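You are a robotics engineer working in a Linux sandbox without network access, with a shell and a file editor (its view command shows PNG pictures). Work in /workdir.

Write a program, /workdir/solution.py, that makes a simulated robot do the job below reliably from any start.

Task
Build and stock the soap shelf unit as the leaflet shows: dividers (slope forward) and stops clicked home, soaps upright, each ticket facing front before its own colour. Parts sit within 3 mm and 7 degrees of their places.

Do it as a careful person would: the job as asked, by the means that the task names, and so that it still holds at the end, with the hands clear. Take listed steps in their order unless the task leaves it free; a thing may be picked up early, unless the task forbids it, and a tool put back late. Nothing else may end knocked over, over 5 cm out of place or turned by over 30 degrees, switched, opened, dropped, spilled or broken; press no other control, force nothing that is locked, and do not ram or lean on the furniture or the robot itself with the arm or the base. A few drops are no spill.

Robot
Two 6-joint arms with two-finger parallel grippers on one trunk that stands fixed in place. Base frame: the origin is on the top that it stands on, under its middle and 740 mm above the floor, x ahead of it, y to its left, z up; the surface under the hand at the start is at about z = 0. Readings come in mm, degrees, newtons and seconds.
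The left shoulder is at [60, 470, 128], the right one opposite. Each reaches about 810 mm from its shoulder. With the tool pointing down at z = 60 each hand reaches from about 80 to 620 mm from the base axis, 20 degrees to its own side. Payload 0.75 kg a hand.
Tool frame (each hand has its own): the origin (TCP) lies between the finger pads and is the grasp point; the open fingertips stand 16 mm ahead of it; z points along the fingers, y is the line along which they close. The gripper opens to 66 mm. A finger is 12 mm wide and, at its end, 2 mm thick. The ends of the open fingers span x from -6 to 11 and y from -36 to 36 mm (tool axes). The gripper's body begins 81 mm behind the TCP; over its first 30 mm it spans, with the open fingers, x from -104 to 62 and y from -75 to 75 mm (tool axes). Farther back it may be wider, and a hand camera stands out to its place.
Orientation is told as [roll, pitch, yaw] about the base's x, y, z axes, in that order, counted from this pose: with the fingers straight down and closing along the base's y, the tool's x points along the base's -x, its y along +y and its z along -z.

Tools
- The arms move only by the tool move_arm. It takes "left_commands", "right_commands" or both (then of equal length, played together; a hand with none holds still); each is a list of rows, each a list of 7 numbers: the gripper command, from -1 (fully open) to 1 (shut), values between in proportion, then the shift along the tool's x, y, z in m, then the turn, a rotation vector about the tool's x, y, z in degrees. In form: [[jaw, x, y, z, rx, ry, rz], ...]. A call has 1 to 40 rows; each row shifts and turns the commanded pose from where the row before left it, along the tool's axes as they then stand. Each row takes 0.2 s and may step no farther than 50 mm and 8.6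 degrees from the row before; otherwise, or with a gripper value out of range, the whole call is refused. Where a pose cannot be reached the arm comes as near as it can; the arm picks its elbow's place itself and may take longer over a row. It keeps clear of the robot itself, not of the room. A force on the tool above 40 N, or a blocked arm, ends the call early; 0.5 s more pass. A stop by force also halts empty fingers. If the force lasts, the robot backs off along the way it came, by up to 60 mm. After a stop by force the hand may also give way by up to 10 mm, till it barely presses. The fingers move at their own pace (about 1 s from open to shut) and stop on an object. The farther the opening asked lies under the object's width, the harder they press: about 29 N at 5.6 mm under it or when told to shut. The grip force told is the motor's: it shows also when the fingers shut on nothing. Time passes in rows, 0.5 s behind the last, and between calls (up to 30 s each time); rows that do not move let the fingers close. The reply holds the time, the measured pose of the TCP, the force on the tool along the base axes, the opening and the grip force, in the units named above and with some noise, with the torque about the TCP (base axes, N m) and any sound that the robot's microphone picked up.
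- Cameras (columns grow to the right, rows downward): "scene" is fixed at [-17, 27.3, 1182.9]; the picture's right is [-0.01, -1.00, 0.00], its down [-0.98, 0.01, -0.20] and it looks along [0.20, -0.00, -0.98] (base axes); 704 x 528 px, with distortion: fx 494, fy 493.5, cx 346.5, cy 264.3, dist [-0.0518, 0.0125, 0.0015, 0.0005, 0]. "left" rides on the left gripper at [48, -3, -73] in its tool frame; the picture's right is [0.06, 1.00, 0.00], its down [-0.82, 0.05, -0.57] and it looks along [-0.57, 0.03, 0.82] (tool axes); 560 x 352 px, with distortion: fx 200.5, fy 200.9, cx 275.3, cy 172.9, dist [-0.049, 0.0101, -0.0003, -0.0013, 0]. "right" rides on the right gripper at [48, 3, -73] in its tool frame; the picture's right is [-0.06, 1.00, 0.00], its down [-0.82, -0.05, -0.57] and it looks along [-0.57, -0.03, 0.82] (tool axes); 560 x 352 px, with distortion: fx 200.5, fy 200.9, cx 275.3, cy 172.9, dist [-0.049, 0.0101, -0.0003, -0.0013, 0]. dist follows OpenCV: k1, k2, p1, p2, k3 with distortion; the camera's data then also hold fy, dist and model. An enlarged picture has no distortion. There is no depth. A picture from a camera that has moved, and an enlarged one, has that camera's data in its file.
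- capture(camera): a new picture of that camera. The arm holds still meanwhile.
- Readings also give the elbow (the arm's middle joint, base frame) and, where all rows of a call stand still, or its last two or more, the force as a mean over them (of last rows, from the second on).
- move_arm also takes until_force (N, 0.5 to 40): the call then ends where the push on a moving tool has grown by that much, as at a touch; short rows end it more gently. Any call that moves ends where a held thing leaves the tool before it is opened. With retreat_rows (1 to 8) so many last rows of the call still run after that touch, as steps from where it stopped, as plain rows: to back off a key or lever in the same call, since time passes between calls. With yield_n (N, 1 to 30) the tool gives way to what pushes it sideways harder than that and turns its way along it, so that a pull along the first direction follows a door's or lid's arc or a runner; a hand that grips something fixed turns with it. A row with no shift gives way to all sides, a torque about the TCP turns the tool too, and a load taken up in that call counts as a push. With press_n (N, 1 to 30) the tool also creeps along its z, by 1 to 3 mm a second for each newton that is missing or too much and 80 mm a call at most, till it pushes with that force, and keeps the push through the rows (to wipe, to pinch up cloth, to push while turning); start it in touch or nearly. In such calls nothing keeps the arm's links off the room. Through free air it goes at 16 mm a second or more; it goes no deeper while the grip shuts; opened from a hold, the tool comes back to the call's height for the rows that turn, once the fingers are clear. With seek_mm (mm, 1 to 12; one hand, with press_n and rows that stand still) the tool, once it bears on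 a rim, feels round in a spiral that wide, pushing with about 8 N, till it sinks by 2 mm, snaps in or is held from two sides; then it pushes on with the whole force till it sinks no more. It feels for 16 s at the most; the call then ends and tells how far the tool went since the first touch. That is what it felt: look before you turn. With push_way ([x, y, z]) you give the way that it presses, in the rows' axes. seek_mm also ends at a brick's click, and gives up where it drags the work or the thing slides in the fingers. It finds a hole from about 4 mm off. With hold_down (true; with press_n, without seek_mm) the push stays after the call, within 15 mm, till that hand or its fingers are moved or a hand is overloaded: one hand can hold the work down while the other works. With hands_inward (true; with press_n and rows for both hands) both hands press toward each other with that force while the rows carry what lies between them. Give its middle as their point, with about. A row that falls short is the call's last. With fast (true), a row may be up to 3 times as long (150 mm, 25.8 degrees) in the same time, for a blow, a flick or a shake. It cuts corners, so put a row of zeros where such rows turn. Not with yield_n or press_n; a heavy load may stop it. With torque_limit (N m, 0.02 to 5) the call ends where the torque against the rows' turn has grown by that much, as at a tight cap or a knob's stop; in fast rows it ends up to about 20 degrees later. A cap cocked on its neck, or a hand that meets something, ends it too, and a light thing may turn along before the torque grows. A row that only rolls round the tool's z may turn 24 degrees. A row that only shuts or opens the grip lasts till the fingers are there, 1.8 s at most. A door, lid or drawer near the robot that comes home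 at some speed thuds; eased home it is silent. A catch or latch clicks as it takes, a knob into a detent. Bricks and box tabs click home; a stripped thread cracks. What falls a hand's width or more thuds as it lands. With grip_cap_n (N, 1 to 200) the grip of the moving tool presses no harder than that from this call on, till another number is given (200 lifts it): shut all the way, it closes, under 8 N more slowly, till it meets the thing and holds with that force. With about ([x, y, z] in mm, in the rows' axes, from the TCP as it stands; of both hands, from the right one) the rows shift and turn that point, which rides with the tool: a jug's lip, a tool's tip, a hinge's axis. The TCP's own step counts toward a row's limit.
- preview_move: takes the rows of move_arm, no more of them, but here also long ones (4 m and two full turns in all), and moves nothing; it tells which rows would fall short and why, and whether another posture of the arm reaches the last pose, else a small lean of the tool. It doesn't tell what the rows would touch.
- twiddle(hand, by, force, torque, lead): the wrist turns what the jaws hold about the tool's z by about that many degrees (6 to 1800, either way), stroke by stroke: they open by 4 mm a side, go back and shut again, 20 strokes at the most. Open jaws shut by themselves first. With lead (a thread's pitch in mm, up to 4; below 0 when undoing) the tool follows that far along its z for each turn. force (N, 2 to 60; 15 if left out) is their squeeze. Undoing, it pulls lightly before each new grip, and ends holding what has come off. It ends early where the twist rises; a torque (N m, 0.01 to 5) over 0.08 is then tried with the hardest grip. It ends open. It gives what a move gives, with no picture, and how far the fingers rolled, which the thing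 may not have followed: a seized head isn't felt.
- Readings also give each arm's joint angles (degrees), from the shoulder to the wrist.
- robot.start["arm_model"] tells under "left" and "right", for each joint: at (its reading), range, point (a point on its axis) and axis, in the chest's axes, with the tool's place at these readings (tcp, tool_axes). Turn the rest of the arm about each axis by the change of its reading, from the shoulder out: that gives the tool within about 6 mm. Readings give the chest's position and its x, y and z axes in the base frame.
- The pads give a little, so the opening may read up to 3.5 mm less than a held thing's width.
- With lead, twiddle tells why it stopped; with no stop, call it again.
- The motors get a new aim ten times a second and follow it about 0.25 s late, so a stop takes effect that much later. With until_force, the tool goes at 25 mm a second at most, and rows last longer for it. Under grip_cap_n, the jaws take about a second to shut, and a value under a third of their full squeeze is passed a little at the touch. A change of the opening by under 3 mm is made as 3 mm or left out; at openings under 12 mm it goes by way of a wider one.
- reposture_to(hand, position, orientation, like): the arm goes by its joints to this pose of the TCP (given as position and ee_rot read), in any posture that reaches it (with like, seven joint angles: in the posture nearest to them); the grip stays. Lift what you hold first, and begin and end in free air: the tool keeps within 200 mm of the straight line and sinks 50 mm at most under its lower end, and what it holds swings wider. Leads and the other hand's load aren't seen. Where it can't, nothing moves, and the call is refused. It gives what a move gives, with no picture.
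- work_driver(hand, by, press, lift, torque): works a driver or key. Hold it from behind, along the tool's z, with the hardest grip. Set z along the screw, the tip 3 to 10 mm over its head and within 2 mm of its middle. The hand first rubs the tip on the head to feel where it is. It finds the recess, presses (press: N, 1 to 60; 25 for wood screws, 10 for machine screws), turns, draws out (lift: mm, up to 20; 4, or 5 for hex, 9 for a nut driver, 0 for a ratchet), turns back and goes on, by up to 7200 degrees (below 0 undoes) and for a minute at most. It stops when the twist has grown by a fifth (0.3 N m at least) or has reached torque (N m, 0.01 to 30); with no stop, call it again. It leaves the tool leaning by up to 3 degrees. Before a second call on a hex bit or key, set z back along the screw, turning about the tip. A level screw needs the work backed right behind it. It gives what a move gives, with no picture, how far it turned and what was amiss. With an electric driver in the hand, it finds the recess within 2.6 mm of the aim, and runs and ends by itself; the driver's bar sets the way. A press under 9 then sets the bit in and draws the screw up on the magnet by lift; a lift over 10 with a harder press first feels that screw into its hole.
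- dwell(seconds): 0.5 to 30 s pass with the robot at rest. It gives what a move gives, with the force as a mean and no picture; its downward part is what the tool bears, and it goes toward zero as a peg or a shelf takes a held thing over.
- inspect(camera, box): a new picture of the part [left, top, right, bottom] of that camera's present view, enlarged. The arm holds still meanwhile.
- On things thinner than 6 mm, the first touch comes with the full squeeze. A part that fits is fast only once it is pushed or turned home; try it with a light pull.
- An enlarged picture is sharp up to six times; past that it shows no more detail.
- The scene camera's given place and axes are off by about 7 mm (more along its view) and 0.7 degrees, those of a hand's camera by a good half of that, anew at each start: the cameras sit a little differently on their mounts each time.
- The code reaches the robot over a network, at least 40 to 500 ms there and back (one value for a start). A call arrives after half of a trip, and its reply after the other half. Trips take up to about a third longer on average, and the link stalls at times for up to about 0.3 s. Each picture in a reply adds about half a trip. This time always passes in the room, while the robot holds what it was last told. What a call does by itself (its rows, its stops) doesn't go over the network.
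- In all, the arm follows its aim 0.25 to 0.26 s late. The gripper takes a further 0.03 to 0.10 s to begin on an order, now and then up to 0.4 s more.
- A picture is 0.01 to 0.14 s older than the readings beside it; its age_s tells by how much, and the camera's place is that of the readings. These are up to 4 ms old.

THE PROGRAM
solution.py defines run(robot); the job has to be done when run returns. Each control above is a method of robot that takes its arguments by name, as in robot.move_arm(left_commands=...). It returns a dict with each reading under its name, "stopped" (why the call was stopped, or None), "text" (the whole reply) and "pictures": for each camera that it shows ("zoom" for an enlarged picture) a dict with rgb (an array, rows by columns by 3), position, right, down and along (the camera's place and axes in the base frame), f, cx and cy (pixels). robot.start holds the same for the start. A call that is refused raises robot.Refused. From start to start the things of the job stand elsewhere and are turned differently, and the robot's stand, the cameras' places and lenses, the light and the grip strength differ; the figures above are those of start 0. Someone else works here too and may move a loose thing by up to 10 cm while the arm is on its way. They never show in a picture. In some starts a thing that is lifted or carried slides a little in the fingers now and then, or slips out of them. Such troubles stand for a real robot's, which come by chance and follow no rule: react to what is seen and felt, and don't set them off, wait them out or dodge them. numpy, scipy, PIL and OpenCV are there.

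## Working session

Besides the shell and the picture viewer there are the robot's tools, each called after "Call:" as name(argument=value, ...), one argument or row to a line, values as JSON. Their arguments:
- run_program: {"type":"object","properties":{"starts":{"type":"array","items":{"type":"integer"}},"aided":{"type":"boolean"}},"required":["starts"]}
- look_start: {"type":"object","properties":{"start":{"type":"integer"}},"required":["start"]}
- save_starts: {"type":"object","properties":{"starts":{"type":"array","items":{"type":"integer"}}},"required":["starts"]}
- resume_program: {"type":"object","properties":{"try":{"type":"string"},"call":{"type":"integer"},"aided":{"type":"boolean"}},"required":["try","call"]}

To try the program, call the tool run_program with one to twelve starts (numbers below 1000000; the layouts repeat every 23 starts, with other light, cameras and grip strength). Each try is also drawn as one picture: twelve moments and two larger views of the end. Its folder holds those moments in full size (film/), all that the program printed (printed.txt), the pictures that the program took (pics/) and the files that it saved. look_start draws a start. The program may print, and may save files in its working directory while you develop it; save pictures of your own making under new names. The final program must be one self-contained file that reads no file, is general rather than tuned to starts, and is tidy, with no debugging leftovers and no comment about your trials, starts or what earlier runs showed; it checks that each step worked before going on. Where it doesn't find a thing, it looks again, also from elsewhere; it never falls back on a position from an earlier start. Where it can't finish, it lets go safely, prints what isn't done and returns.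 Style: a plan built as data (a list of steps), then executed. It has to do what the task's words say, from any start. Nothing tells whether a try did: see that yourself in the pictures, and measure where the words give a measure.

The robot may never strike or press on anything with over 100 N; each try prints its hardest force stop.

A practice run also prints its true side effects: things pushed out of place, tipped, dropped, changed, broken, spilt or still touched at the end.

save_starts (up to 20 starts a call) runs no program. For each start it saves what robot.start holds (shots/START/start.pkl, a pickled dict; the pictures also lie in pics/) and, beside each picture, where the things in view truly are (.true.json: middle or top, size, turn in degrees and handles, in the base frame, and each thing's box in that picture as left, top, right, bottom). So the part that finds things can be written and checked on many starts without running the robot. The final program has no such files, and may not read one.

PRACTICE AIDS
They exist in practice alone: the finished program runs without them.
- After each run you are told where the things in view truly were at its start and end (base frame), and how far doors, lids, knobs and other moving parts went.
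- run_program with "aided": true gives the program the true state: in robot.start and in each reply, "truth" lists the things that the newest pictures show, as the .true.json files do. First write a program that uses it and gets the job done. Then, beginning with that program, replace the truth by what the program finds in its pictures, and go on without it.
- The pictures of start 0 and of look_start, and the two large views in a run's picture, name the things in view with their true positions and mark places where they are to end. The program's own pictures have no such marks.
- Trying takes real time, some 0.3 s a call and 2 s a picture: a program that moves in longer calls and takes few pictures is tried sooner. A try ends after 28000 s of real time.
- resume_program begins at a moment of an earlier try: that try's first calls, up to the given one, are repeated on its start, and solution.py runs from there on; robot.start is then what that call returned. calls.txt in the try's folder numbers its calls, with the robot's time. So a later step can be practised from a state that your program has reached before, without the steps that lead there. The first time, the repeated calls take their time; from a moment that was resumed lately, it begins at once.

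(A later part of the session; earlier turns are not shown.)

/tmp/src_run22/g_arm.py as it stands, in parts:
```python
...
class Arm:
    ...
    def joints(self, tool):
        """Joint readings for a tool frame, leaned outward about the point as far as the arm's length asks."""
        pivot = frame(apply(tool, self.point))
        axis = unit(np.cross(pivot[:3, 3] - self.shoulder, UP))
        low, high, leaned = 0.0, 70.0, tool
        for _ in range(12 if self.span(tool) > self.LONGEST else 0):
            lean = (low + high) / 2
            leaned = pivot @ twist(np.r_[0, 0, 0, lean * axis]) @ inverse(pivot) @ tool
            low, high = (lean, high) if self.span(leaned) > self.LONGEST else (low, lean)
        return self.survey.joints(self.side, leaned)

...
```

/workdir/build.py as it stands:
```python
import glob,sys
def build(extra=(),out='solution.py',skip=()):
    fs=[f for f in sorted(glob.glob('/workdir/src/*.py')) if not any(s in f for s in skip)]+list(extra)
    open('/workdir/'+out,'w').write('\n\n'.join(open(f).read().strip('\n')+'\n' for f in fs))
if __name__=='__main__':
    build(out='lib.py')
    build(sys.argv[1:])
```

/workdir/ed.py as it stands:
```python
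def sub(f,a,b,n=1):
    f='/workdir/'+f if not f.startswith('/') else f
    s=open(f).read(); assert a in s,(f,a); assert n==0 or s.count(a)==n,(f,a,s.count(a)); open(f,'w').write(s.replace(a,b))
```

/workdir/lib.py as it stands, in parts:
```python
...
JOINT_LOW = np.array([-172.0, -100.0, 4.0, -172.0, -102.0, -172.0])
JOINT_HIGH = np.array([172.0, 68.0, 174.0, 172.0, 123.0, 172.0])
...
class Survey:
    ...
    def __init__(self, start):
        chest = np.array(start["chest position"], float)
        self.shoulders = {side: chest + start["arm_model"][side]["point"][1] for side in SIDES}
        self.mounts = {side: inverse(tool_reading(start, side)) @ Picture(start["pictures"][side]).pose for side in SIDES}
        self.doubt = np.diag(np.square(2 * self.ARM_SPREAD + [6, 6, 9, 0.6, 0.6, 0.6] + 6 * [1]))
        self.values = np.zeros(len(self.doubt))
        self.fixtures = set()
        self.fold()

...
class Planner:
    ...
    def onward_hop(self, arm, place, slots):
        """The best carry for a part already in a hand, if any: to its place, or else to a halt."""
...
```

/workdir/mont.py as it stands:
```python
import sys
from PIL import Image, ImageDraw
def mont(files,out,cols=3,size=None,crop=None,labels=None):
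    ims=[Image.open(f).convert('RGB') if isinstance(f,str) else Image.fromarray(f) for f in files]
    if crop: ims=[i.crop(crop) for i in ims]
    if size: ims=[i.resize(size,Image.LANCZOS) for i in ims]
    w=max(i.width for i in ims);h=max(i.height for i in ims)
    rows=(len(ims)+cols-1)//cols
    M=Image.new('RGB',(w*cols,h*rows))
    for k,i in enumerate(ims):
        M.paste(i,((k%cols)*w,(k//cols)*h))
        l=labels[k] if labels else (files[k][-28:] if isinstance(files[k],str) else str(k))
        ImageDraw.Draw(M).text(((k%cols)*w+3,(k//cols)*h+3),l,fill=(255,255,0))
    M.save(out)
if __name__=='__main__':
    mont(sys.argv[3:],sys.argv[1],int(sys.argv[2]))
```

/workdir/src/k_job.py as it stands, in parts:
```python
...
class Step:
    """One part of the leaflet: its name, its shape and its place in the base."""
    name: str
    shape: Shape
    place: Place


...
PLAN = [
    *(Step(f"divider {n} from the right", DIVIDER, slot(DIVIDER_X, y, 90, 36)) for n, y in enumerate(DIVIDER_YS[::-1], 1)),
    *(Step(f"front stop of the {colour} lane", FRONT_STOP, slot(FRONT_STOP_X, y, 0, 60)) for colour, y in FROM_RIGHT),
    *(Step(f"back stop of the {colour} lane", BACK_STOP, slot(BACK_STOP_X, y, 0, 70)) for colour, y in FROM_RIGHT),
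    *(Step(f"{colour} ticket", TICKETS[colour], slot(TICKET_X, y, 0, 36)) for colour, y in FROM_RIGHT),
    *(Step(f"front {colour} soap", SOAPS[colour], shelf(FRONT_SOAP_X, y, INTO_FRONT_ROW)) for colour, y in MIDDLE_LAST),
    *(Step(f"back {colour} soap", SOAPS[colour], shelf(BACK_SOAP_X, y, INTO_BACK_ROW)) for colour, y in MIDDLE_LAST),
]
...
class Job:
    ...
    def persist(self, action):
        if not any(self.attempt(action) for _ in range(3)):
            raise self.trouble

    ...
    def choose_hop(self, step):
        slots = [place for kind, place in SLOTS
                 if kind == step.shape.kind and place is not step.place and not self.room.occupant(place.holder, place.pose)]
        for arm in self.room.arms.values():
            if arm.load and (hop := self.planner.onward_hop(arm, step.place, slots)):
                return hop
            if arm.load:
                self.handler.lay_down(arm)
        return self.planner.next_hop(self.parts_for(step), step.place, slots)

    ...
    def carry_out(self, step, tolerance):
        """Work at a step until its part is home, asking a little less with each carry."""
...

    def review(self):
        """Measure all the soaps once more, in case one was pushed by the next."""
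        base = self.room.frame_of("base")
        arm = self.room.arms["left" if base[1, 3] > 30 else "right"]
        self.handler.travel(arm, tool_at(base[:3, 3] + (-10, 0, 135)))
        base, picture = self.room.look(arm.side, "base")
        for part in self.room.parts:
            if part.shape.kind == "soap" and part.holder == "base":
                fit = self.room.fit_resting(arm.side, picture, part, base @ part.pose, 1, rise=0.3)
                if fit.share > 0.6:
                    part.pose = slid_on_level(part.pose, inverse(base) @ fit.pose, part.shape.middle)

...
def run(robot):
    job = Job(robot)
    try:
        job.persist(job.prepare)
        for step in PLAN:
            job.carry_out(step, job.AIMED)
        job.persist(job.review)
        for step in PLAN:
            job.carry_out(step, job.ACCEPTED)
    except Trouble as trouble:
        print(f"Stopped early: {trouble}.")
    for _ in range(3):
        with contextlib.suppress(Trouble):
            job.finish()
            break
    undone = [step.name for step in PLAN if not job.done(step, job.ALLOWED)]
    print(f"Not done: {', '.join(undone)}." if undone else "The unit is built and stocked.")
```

View /workdir/runs/023_start4/film.png

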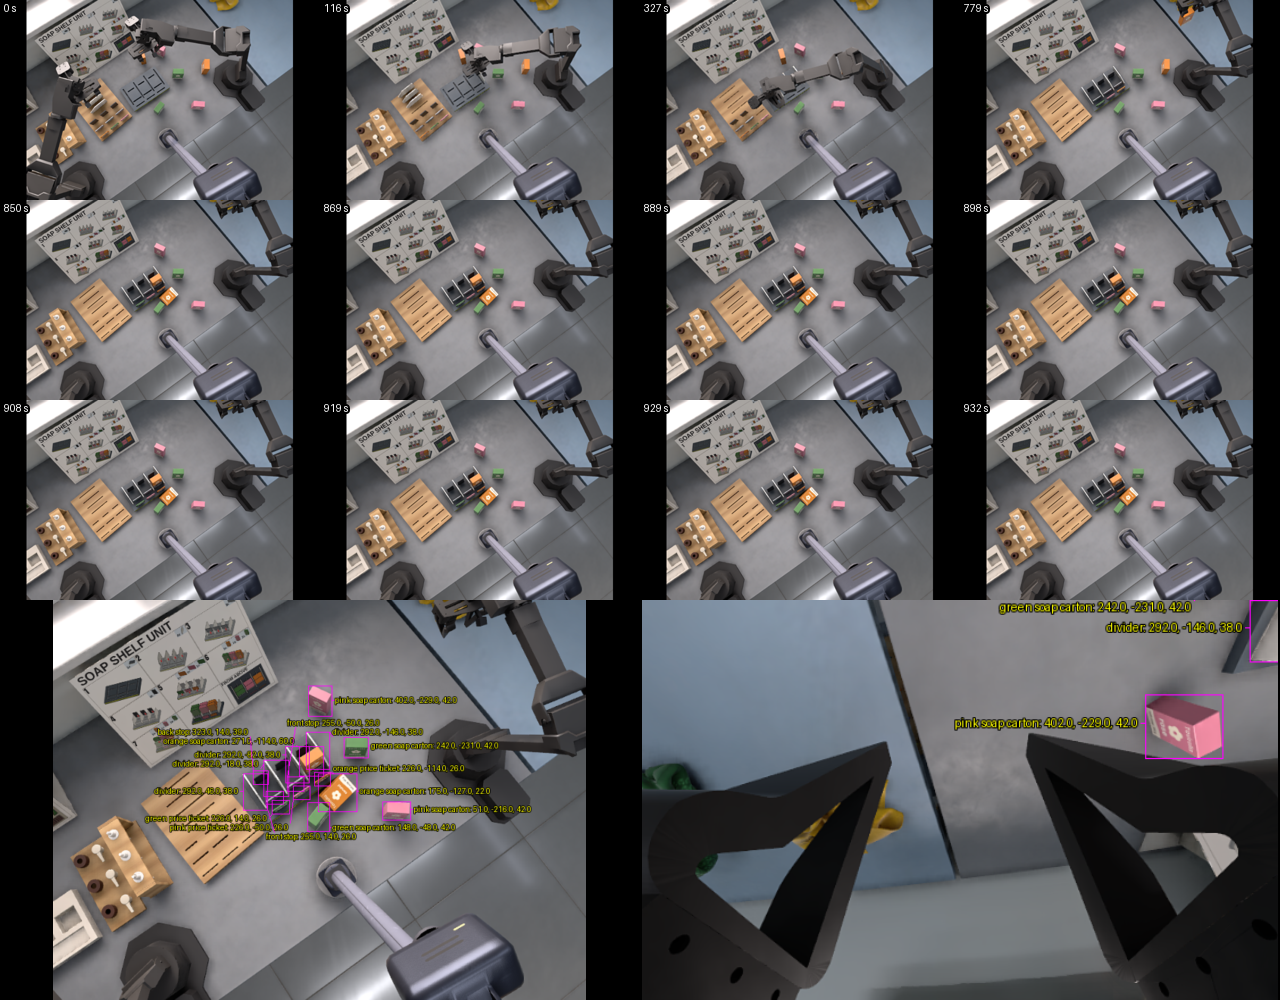

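```bash
cd /workdir && grep -h "hold .* soap" runs/022_*/log.txt | python3 -c "
import sys,re,numpy as np
v=[]
for l in sys.stdin:
    m=re.search(r'\] (\d+) ([\d.]+)',l);v.append((float(m.group(2)),int(m.group(1)),l.strip()))
v.sort()
print(len(v),np.percentile([a[0] for a in v],[0,1,2,5,10,25,50,75]))
for a in v[:14]: print(a[2][:170])
"; grep -B6 -A3 "slipped" runs/022_start28/log.txt runs/022_start33/log.txt | cut -c1-190; cat dev.py; cat /tmp/q6.py
```

```text
120 [0.25   0.3295 0.3776 0.489  0.54   0.68   0.775  0.925 ]
621   865   hold 53.7 soap [-0.5  0.8  0.8 -0.2  0.2 -1.5] 114 0.25  true-believed [ 0.4 -0.8 -5.9] yaw -90.0 tilt 0
533   813   hold 53.6 soap [-0.1  0.7  1.   0.1  0.3 -0.2] 177 0.32  true-believed [ 2.1  0.4 -1.3] yaw 89.0 tilt 0
608   834   hold 53.6 soap [ 1.   0.5  1.5  0.1 -0.5  0.2] 131 0.37  true-believed [ 1.4 -1.3 -1.8] yaw 90.0 tilt 0
530   810   hold 53.6 soap [ 0.1  0.6 -0.2  0.1 -0.1 -0.3] 192 0.39  true-believed [2.8 0.7 0.6] yaw 90.0 tilt 1
450   604   hold 53.7 soap [ 1.5 -0.9  0.6  0.  -0.7 -0.4] 149 0.40  true-believed [0.7 3.5 0.1] yaw 90.0 tilt 1
447   601   hold 53.7 soap [ 1.5 -1.1  0.8  0.  -0.7  0.2] 161 0.47  true-believed [ 1.6  4.5 -0. ] yaw 90.0 tilt 0
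585   816   hold 53.7 soap [ 1.1 -0.3  0.  -0.1 -0.6  0.1] 183 0.49  true-believed [-1.  -1.6  0.5] yaw -90.0 tilt 0
520   713   hold 53.6 soap [0.2 0.1 0.1 0.  0.1 0.1] 203 0.49  true-believed [ 1.3 -1.2 -0.7] yaw -90.0 tilt 0
517   711   hold 53.6 soap [ 0.3 -0.1  0.2 -0.1  0.1  0. ] 202 0.50  true-believed [ 1.7 -1.1 -0.2] yaw -90.0 tilt 1
670  1025   hold 53.6 soap [-0.2  0.7  0.5  0.2  0.2 -0.2] 188 0.51  true-believed [ 2.1  1.5 -1.1] yaw -90.0 tilt 0
629   998   hold 53.6 soap [ 0.3  0.3  0.   0.3  0.2 -0.3] 178 0.53  true-believed [ 3.4 -1.8 -1.2] yaw 90.0 tilt 0
638   878   hold 53.6 soap [ 0.4 -0.1  0.9  0.   0.1 -0.7] 181 0.54  true-believed [ 1.7 -0.7 -0.3] yaw 90.0 tilt 1
463   651   hold 53.7 soap [ 0.   0.1 -0.1 -0.1  0.  -0.5] 206 0.54  true-believed [-0.3 -0.5  0.5] yaw 89.0 tilt 1
661   925   hold 53.7 soap [ 0.  -0.1 -0.3 -0.1  0.2  0.1] 206 0.54  true-believed [-0.7  3.1 -0.7] yaw 90.0 tilt 1
import json, pickle, numpy as np, cv2
from PIL import Image
from mont import mont
np.set_printoptions(precision=2,suppress=True,linewidth=160)
def loadpic(p):
    p=p.replace('.png','')
    d=json.load(open(p+'.json')); d['rgb']=np.array(Image.open(p+'.png').convert('RGB')); return d
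def proj(d,P):
    P=np.asarray(P,float)
    R=np.array([d['right'],d['down'],d['along']]); q=(P-np.array(d['position']))@R.T
    x=q[...,0]/q[...,2];y=q[...,1]/q[...,2]
    if 'dist' in d:
        k1,k2,p1,p2,k3=d['dist'];r=x*x+y*y;s=1+k1*r+k2*r*r
        x,y=x*s+2*p1*x*y+p2*(r+2*x*x),y*s+p1*(r+2*y*y)+2*p2*x*y
    return np.stack([d['f']*x+d['cx'],d.get('fy',d['f'])*y+d['cy']],-1)
def back(d,uv,z):
    uv=np.asarray(uv,float);R=np.array([d['right'],d['down'],d['along']])
    r=np.stack([(uv[...,0]-d['cx'])/d['f'],(uv[...,1]-d['cy'])/d['f'],np.ones(uv.shape[:-1])],-1)@R
    p=np.array(d['position']);return p+r*((z-p[2])/r[...,2])[...,None]
def rect(d,c,yaw,z,hx,hy,s):
    a=np.radians(yaw);xs=np.arange(hx,-hx,-1/s);ys=np.arange(hy,-hy,-1/s)
    X,Y=np.meshgrid(xs,ys,indexing='ij')
    P=np.stack([c[0]+X*np.cos(a)-Y*np.sin(a),c[1]+X*np.sin(a)+Y*np.cos(a),np.full_like(X,z)],-1)
    uv=proj(d,P).astype(np.float32)
    return cv2.remap(d['rgb'],uv[...,0],uv[...,1],cv2.INTER_CUBIC)
import glob
def lastrun(n=1): return sorted(glob.glob('/workdir/runs/*'))[-n]
def loadlog(d):
    if isinstance(d,int): d=glob.glob('/workdir/runs/%03d_*'%d)[0]
    return pickle.load(open(d+'/log.pkl','rb'))
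def picof(e,name=None):
    ps=e[2]['pictures'];p=dict(ps[name] if name else list(ps.values())[0])
    p['rgb']=cv2.imdecode(np.frombuffer(p['rgb'],np.uint8),1);return p
def overlay(p,pose,model,scenery=(),screens=(),scale=2,gain=None,img=None,col=(0,255,0)):
    import lib
    e=lib.visible_edges(p,pose,list(model),list(scenery),list(screens))
    if img is None:
        im=p.rgb.astype(float);g=gain or 130/np.percentile(im,75);im=np.clip(im*g,0,255).astype(np.uint8)
        im=cv2.resize(im,None,fx=scale,fy=scale,interpolation=cv2.INTER_CUBIC)
    else: im=img
    for u in p.project(lib.apply(pose,e.points)):
        u=(u+.5)*scale-.5
        cv2.circle(im,(int(u[0]*16),int(u[1]*16)),10,col,-1,cv2.LINE_AA,4)
    return im
def rd(r,h):
    import lib
    return lib.frame(r[h+'_position'],lib.Rotation.from_euler('xyz',r[h+'_ee_rot'],degrees=True).as_matrix()@lib.DOWN)
class Run:
    """restore the program's state at a picture call"""
    def __init__(s,d):
        s.d=sorted(glob.glob('/workdir/runs/%s*'%d))[0];s.L=pickle.load(open(s.d+'/log.pkl','rb'));fs=sorted((f for f in glob.glob(s.d+'/pics/*.png') if '/000_' not in f),key=lambda f:int(f.split('/')[-1].split('_')[0]));fs=fs[-len(s.pics()):];s.files=dict(zip(s.pics(),fs));assert len(fs)==len(s.pics()),(len(fs),len(s.pics()))
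    def pic(s,n,name=None):
        import lib
        ps=s.L[n][2]['pictures'];name=name or list(ps)[0];p=dict(ps[name]);f=s.files[n] if n else '%s/pics/000_%s.png'%(s.d,name);p['rgb']=np.array(Image.open(f).convert('RGB')) if n or glob.glob(f) else np.zeros((4,4,3),np.uint8);return p
    def cam(s,n): return s.L[n][1]['camera']
    def room(s,n):
        import lib
        st=dict(s.L[0][2]);st['pictures']={k:s.pic(0,k) for k in st['pictures']}
        R=lib.Room(type('F',(),dict(start=st)));S=s.L[n][3]
        R.survey.values=S['values'].copy();R.survey.doubt=S['doubt'].astype(float);R.survey.fixtures=S['fixtures'];R.survey.fold()
        sh=lambda k:lib.TICKETS[k[1:]] if k[0]=='T' else lib.SOAPS[k[1:]] if k[0]=='S' else getattr(lib,k)
        R.parts=[lib.Part(sh(k),h,p.copy(),home) for k,h,p,home in S['parts']]
        for h,a in R.arms.items():
            for k,v in S['arms'][h].items(): setattr(a,k,v)
            a.grip=a.grip and lib.Grip(**a.grip)
            a.load=next((p for p in R.parts if p.holder==h),None)
        if S['fixtures']: R.surroundings=lib.keep_outs(R.frame_of('base'),R.frame_of('rack'))
        return R
    def pics(s): return [i for i,e in enumerate(s.L) if e[0] in('capture','inspect')]
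def show(p,pose,model,scenery=(),screens=(),scale=1.5,img=None,size=None):
    import lib
    if size: scale=size/max(p.size)
    e=lib.visible_edges(p,pose,list(model),list(scenery),list(screens))
    if img is None:
        im=p.rgb.astype(float);g=150/np.percentile(im,80);img=cv2.resize(np.clip(im*g,0,255).astype(np.uint8),None,fx=scale,fy=scale,interpolation=cv2.INTER_CUBIC)
    if len(e.points)==0: return img
    px,nm,off,rise=lib.edge_responses(p,pose,e,1.5);f,st=lib.edge_peaks(off,rise,1.5);blur=0.25+0.1*p.focal[0]/lib.apply(pose,e.points)[:,2]
    for u,g in zip(px,(abs(f)<2.5*blur)&(st>.08)):
        u=(u+.5)*scale-.5;cv2.circle(img,(int(u[0]*16),int(u[1]*16)),11,(0,255,0) if g else (255,0,0),-1,cv2.LINE_AA,4)
    return img
def showall(r,n,scale=1.3,size=None):
    import lib
    R=r.room(n);p=lib.Picture(r.pic(n));c=r.cam(n);V=lib.inverse(R.survey.camera(c,p));held=R.bodies([c]) if c in R.arms else []
    scr=lib.moved(lib.inverse(R.survey.mount(c)),lib.fingers(R.arms[c].width)) if c in R.arms else []
    if held: held=lib.moved(lib.inverse(V)@lib.inverse(R.survey.mount(c)),R.bodies_on(c))
    return show(p,V,R.bodies()+held,[(lib.TABLE,lib.HERE)],scr,scale,size=size)
"""planner feasibility for lying soaps"""
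import sys,time; sys.path.insert(0,'/workdir')
from dev import *; from lib import *
rng=np.random.default_rng(int(sys.argv[1]))
for d in sys.argv[2:]:
    r=Run(d);lines=open(r.d+'/log.txt').read().split('\n')
    n=int(next(l for l in lines if 'STEP back orange soap' in l).split()[0])+2
    for k in range(10):
        R=r.room(n);job=Job.__new__(Job);job.room=R;P=Planner(R)
        parts=R.spares(SOAPS['orange'])[:1];part=parts[0]
        spots=[q.pose[:2,3] for q in r.room(40 if 40 in r.pics() else min(m for m in r.pics() if m>40)).parts if q.holder=='table']
        while 1:
            kind=1+k%2;rest=RESTS[kind][rng.integers(36)];xy=spots[rng.integers(6)]+rng.normal(0,30,2)
            part.pose=shifted(rest,np.r_[xy,0]-apply(rest,part.shape.middle)*(1,1,0))
            if Obstacles(R.bodies(without=part)+R.surroundings).clearance(placed(part.shape,part.pose),5)>1:break
        t=time.time()
        try: h=P.next_hop(parts,PLAN[16].place,[]);s='%s %s %.0f/%.0f cost %.0f'%(h.side,'BED' if h.rest[2,2]<.5 else '',h.grip.width,math.degrees(math.asin(-h.grip.tool[2,0])),h.cost)
        except Trouble as e: s='NONE'
        print(d[-7:],('face','side')[kind-1],np.round(xy),'top toward %.0f'%math.degrees(math.atan2(part.pose[1,2],part.pose[0,2])),s,'%.0fs'%(time.time()-t),flush=True)
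```

```bash
cd /workdir && grep -B8 -A3 "LOSE" runs/022_start28/log.txt runs/022_start33/log.txt | cut -d/ -f2- | sed 's/log.txt//' | cut -c1-170; grep -c TROUBLE runs/022_*/log.txt
```

```text
022_start28/- 413   550   settle 1 [-1.3 -0.4  0.6  0.  -0.1  0.1] -> [ 0.7  0.7  0.9  0.1 -0.6  0.1]
022_start28/- 416   553   jaw 0 53.70 9.50 [-1.1  0.3 -0.4 -0.1  0.   0. ]
022_start28/- 417   555   go [-0.6  0.   2.2  0.  -0.2 -0.1]
022_start28/- 417   555   held [0.  0.  0.6 0.  0.4 0. ]
022_start28/- 418   557   !! stopped in row 6 (right hand): the held thing left the tool; the commanded pose is now the measured one None []
022_start28/- 418   557 TROUBLE travel the right arm was stopped: stopped in row 6 (right hand): the held thing left the tool; the commanded pose is now the measured one
022_start28/- 418   557 RECOVER
022_start28/- 420   559   jaw 0 0.00 15.80 [ 0.4 -0.1 -0.2  0.1  0.   0. ]
022_start28/: 420   559 LOSE Sorange right [ 345.6 -380.6   88.1]
022_start28/- 421   560   jaw 12.00 11.90 0.10 [ 0.1  0.1  0.1 -0.1  0.2  0. ]
022_start28/- 425   564   fit scene base [-0.2 -0.1  1.  -0.1  0.1  0.2] 2035 0.62
022_start28/- 427   564   fit scene rack [-0.6 -0.1 -0.7 -0.1 -0.2 -0.1] 517 0.91
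--
022_start28/- 469   631   settle 0 [-0.5  0.4  0.1  0.3 -0.1  0.2] -> [-0.5  0.4  0.1  0.3 -0.1  0.2]
022_start28/- 472   636   jaw 0 26.90 9.70 [-0.3 -0.4 -0.6  0.1  0.  -0.1]
022_start28/- 473   637   go [-0.2  0.5  5.9  0.4 -0.4  0.2]
022_start28/- 473   637   held [ 0.   0.5 -0.1 -0.2  0.   0. ]
022_start28/- 474   640   !! stopped in row 6 (right hand): the held thing left the tool; the commanded pose is now the measured one None []
022_start28/- 474   640 TROUBLE travel the right arm was stopped: stopped in row 6 (right hand): the held thing left the tool; the commanded pose is now the measured one
022_start28/- 474   640 RECOVER
022_start28/- 475   641   jaw 0 0.00 0.10 [0.  0.1 0.1 0.  0.  0. ]
022_start28/: 475   641 LOSE Sgreen right [ 434.4 -116.7   83.4]
022_start28/- 476   642   jaw 12.00 11.90 0.00 [0.  0.  0.1 0.  0.1 0. ]
022_start28/- 480   648   fit scene base [-0.1 -0.3  0.5 -0.1  0.1  0. ] 2110 0.61
022_start28/- 482   648   fit scene rack [ 0.1  0.3 -0.6  0.  -0.2 -0.1] 520 0.91
--
022_start28/- 633   868   put [-0.5 -0.8  0.   0.   0.  -0.5]
022_start28/- 633   868 STEP END back green soap
022_start28/- 633   868 STEP back pink soap
022_start28/- 635   873 soaps [('p', 117, -11, 23)]
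022_start28/- 635   873 HOP right table [116.8 -11.1] -> base [16.7  0. ] 54/6/-5 yaw 0 6.55
022_start28/- 636   881   travel [-0.4 -2.3 -0.2 -0.4 -0.1  0.1]
022_start28/- 637   881   part soap [ 3.1 -1.7  1.3  0.   0.2  0.2] 165 0.65 0.66 true-believed [ 3.2  0.1 -0. ] yaw 113.0 tilt 0
022_start28/- 637   881 NOT SHOWN 0.65 0.42
022_start28/: 637   881 LOSE Spink table [116.8 -11.1   0. ]
022_start28/- 637   881 TROUBLE take a soap is not where it was
022_start28/- 637   881 RECOVER
022_start28/- 640   886   fit scene base [ 0.4  0.2  0.5 -0.1 -0.2 -0.1] 2090 0.59
--
022_start33/- 552   746   settle 0 [ 0.8  0.   0.6  0.  -0.3 -0.2] -> [ 0.8  0.   0.6  0.  -0.3 -0.2]
022_start33/- 555   750   jaw 0 53.80 8.80 [ 0.5 -0.3  0.2  0.1  0.1  0.1]
022_start33/- 556   751   go [ 2.6  1.9  6.   0.6 -0.8  0.1]
022_start33/- 556   751   held [-1.4  0.   0.8  0.   0.3  0. ]
022_start33/- 557   754   !! stopped in row 7 (right hand): the held thing left the tool; the commanded pose is now the measured one None []
022_start33/- 557   754 TROUBLE travel the right arm was stopped: stopped in row 7 (right hand): the held thing left the tool; the commanded pose is now the measured one
022_start33/- 557   754 RECOVER
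022_start33/- 559   756   jaw 0 0.00 21.40 [-0.3  0.1  0.   0.  -0.1  0. ]
022_start33/: 559   756 LOSE Sorange right [ 432.5 -217.4  101.4]
022_start33/- 560   757   jaw 12.00 12.10 0.10 [0.4 0.2 0.1 0.  0.1 0. ]
022_start33/- 564   762   fit scene base [-2.8 -1.2  4.2 -1.1  1.1 -0.1] 1971 0.59
022_start33/- 566   762   fit scene rack [ 0.3 -0.2 -0.3  0.1 -0.2  0. ] 568 1.00
--
022_start33/- 736   997   settle 0 [-0.3 -0.2 -0.6 -0.2 -0.2 -0.1] -> [-0.3 -0.2 -0.6 -0.2 -0.2 -0.1]
022_start33/- 739  1001   jaw 0 53.80 9.40 [-0.9 -0.4  0.   0.2 -0.3  0.3]
022_start33/- 740  1002   go [ 0.5  0.8  2.3  0.2 -0.1 -0.3]
022_start33/- 740  1002   held [-0.5  0.  -0.5  0.   0.3  0. ]
022_start33/- 741  1004   !! stopped in row 1 (right hand): the held thing left the tool; the commanded pose is now the measured one None []
022_start33/- 741  1004 TROUBLE travel the right arm was stopped: stopped in row 1 (right hand): the held thing left the tool; the commanded pose is now the measured one
022_start33/- 741  1004 RECOVER
022_start33/- 744  1007   jaw 0 0.00 0.00 [-0.1 -0.1 -0.2  0.   0.   0. ]
022_start33/: 744  1007 LOSE Spink right [125.7 -24.7  17.6]
022_start33/- 745  1008   jaw 12.00 12.10 0.10 [0. 0. 0. 0. 0. 0.]
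022_start33/- 749  1015   fit scene base [-0.6 -0.5  0.5 -0.1 -0.3  0.2] 2335 0.60
022_start33/- 751  1015   fit scene rack [ 0.   0.  -0.1  0.1 -0.1  0. ] 568 1.00
runs/022_start23/log.txt:0
runs/022_start26/log.txt:0
runs/022_start27/log.txt:0
runs/022_start28/log.txt:3
runs/022_start29/log.txt:0
runs/022_start31/log.txt:0
runs/022_start32/log.txt:0
runs/022_start33/log.txt:2
runs/022_start34/log.txt:0
runs/022_start35/log.txt:1
runs/022_start36/log.txt:0
runs/022_start38/log.txt:0
```

```bash
cd /workdir && python3 - <<'EOF'
import pickle
s=pickle.load(open('shots/0/start.pkl','rb')) if __import__('os').path.exists('shots/0/start.pkl') else None
print(s['arm_model']['left']['range'])
from ed import sub
sub('src/g_arm.py','''        """Joint readings for a tool frame, leaned outward about the point as far as the arm's length asks."""''','''        """Joint readings for a tool frame, leaned as far as the arm's length and the joints' ends ask."""''')
sub('src/g_arm.py','''        return self.survey.joints(self.side, leaned)''','''        return np.clip(self.survey.joints(self.side, leaned), JOINT_LOW + 3, JOINT_HIGH - 3)''')
sub('src/k_job.py','''    """One part of the leaflet: its name, its shape and its place in the base."""
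    name: str
''','''    """One part of the leaflet: its stage, its name, its shape and its place in the base."""
    stage: int
    name: str
''')
for i,k in enumerate(['f"divider','f"front stop','f"back stop','f"{colour} ticket','f"front {colour}','f"back {colour}'],1):
    sub('src/k_job.py','Step('+k,'Step(%d, '%i+k)
sub('src/k_job.py','''            if arm.load and (hop := self.planner.onward_hop(arm, step.place, slots)):''','''            if arm.load and arm.load.shape is step.shape and (hop := self.planner.onward_hop(arm, step.place, slots)):''')
sub('src/k_job.py','''    def review(self):''','''    def work_through(self, plan, tolerance):
        """Go stage by stage. A step that fails is taken up again after the rest of its stage, which may be in its way."""
        for _, stage in itertools.groupby(plan, key=lambda step: step.stage):
            steps = list(stage)
            for step in steps:
                with contextlib.suppress(Trouble):
                    self.carry_out(step, tolerance)
            for step in steps:
                self.carry_out(step, self.ACCEPTED)

    def review(self):''')
sub('src/k_job.py','''        for step in PLAN:
            job.carry_out(step, job.AIMED)
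        job.persist(job.review)
        for step in PLAN:
            job.carry_out(step, job.ACCEPTED)
''','''        job.work_through(PLAN, job.AIMED)
        job.persist(job.review)
        job.work_through(PLAN, job.ACCEPTED)
''')
EOF
python3 build.py && timeout 550 python3 /tmp/p1.py 0 3 5 8 14 18 19
```

```text
[[-175.0, 175.0], [-104.0, 70.0], [0.0, 0.0], [2.0, 178.0], [-175.0, 175.0], [-105.0, 126.0], [-175.0, 175.0]]
0 base [ 288. -149.] rack [132.  97.] soaps 6: | R4/22/16:3 | R4/22/16:4 | R4/22/24:6 | L4/22/24:4 | R4/14/-0:3 | R4/14/5:5 | L4/14/-0:15r R4/14/-0:3 | R4/14/-0:0 | R4/14/10:1 | R4/14/24:4 | R3/14/16:4 | R3/14/-0:0 | R3/14/5:0 | R54/17/-0:0 | R54/17/-0:0 | R27/17/-0:1 | R54/17/-0:1 | R54/17/-0:0 | R54/6/-10:7 hops 20 3s
3 base [ 284. -151.] rack [184.  89.] soaps 6: | R4/22/-16:6 | R4/22/24:7 | L4/22/10:9 R4/22/-0:0 | L4/22/24:4 | R4/14/-0:3 | R4/14/5:5 | L4/14/-0:15r R4/14/-0:3 | R4/14/5:0 | R4/14/16:1 | R4/14/32:6 | R3/14/16:4 | R3/14/-0:0 | R3/14/10:0 | R54/17/-0:0 | R54/17/-0:0 | R27/17/-0:1 | R54/17/-0:1 | R54/17/-0:1 | R54/6/10:6 hops 21 3s
5 base [289.   3.] rack [155. 255.] soaps 6: | L4/22/-0:8 R4/22/-0:0 | L4/22/10:2 | L4/22/-0:0 | L4/22/-0:0 | L4/14/5:8 | L4/14/-0:3 | L4/14/-0:4 | L4/14/16:3 | L4/14/5:0 | L4/14/-5:1 | L3/14/-5:3 | L3/14/-0:0 | L3/14/-0:0 | R54/17/-0:0 | R27/17/16:2 | R27/17/-0:1 | R54/17/-0:1 | R54/17/-0:8t L54/17/-0:1 | R54/6/-0:6 hops 21 5s
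8 base [290. -53.] rack [158. 225.] soaps 6: | L4/22/-0:8 R4/22/-0:0 | L4/22/-0:8 R4/22/-0:0 | L4/22/10:1 | L4/22/-0:0 | L4/14/-0:11 R4/14/-0:1 | L4/14/5:6 | L4/14/-0:4 | R4/14/24:4 | L4/14/16:2 | L4/14/-0:2 | L3/14/-10:8 R3/14/-0:0 | L3/14/5:0 | L3/14/-0:0 | R54/17/-5:1 | R54/17/-0:0 | R27/17/-0:1 | R54/6/16:6 | R54/17/-0:1 | L54/6/24:10 hops 23 5s
14 base [286. -99.] rack [192. 165.] soaps 6: | L4/22/-0:8 R4/22/-0:0 | L4/22/-0:8 R4/22/-0:0 | L4/22/-0:8 R4/22/-0:0 | L4/22/-0:0 | R4/14/5:5 | L4/14/-0:11 R4/14/-0:1 | L4/14/-0:5 | R4/14/16:1 | R4/14/24:4 | L4/14/-5:8 | L3/14/-5:9 R3/14/-0:0 | R3/14/10:1 | L3/14/-0:0 | R54/17/-0:0 | R54/17/-0:0 | R27/17/5:1 | R54/17/-0:1 | R54/17/-0:0 | R54/6/-0:4 hops 24 3s
18 base [289. -48.] rack [133. 192.] soaps 6: | L4/22/-0:8 R4/22/-0:0 | L4/22/-0:8 R4/22/-0:0 | L4/22/5:1 | L4/22/-0:0 | R4/14/10:10 | L4/14/5:5 | L4/14/-0:4 | R4/14/24:3 | L4/14/16:1 | L4/14/-0:1 | L3/14/-10:8 R3/14/-0:0 | L3/14/5:0 | L3/14/-0:0 | R54/17/-0:0 | R54/17/5:0 | R27/17/-0:1 | R54/17/-0:0 | R54/17/-0:1 | R54/6/10:5 hops 22 3s
19 base [287.   1.] rack [143. 255.] soaps 6: | L4/22/-0:8 R4/22/5:1 | L4/22/10:2 | L4/22/-0:0 | L4/22/-0:0 | L4/14/5:8 | L4/14/-0:3 | L4/14/-0:4 | L4/14/24:3 | L4/14/5:0 | L4/14/-5:1 | L3/14/-5:4 | L3/14/-0:0 | L3/14/-0:0 | R54/17/-0:0 | R27/17/10:2 | R27/17/-0:1 | R54/17/16:3 | R54/17/5:8t L54/17/-0:0 | L54/6/-0:4 hops 21 5s
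```

```bash
cd /workdir && python3 build.py exp/trace.py && rm -rf /tmp/src_run24 && cp -r src /tmp/src_run24
```

```text
(no output)
```

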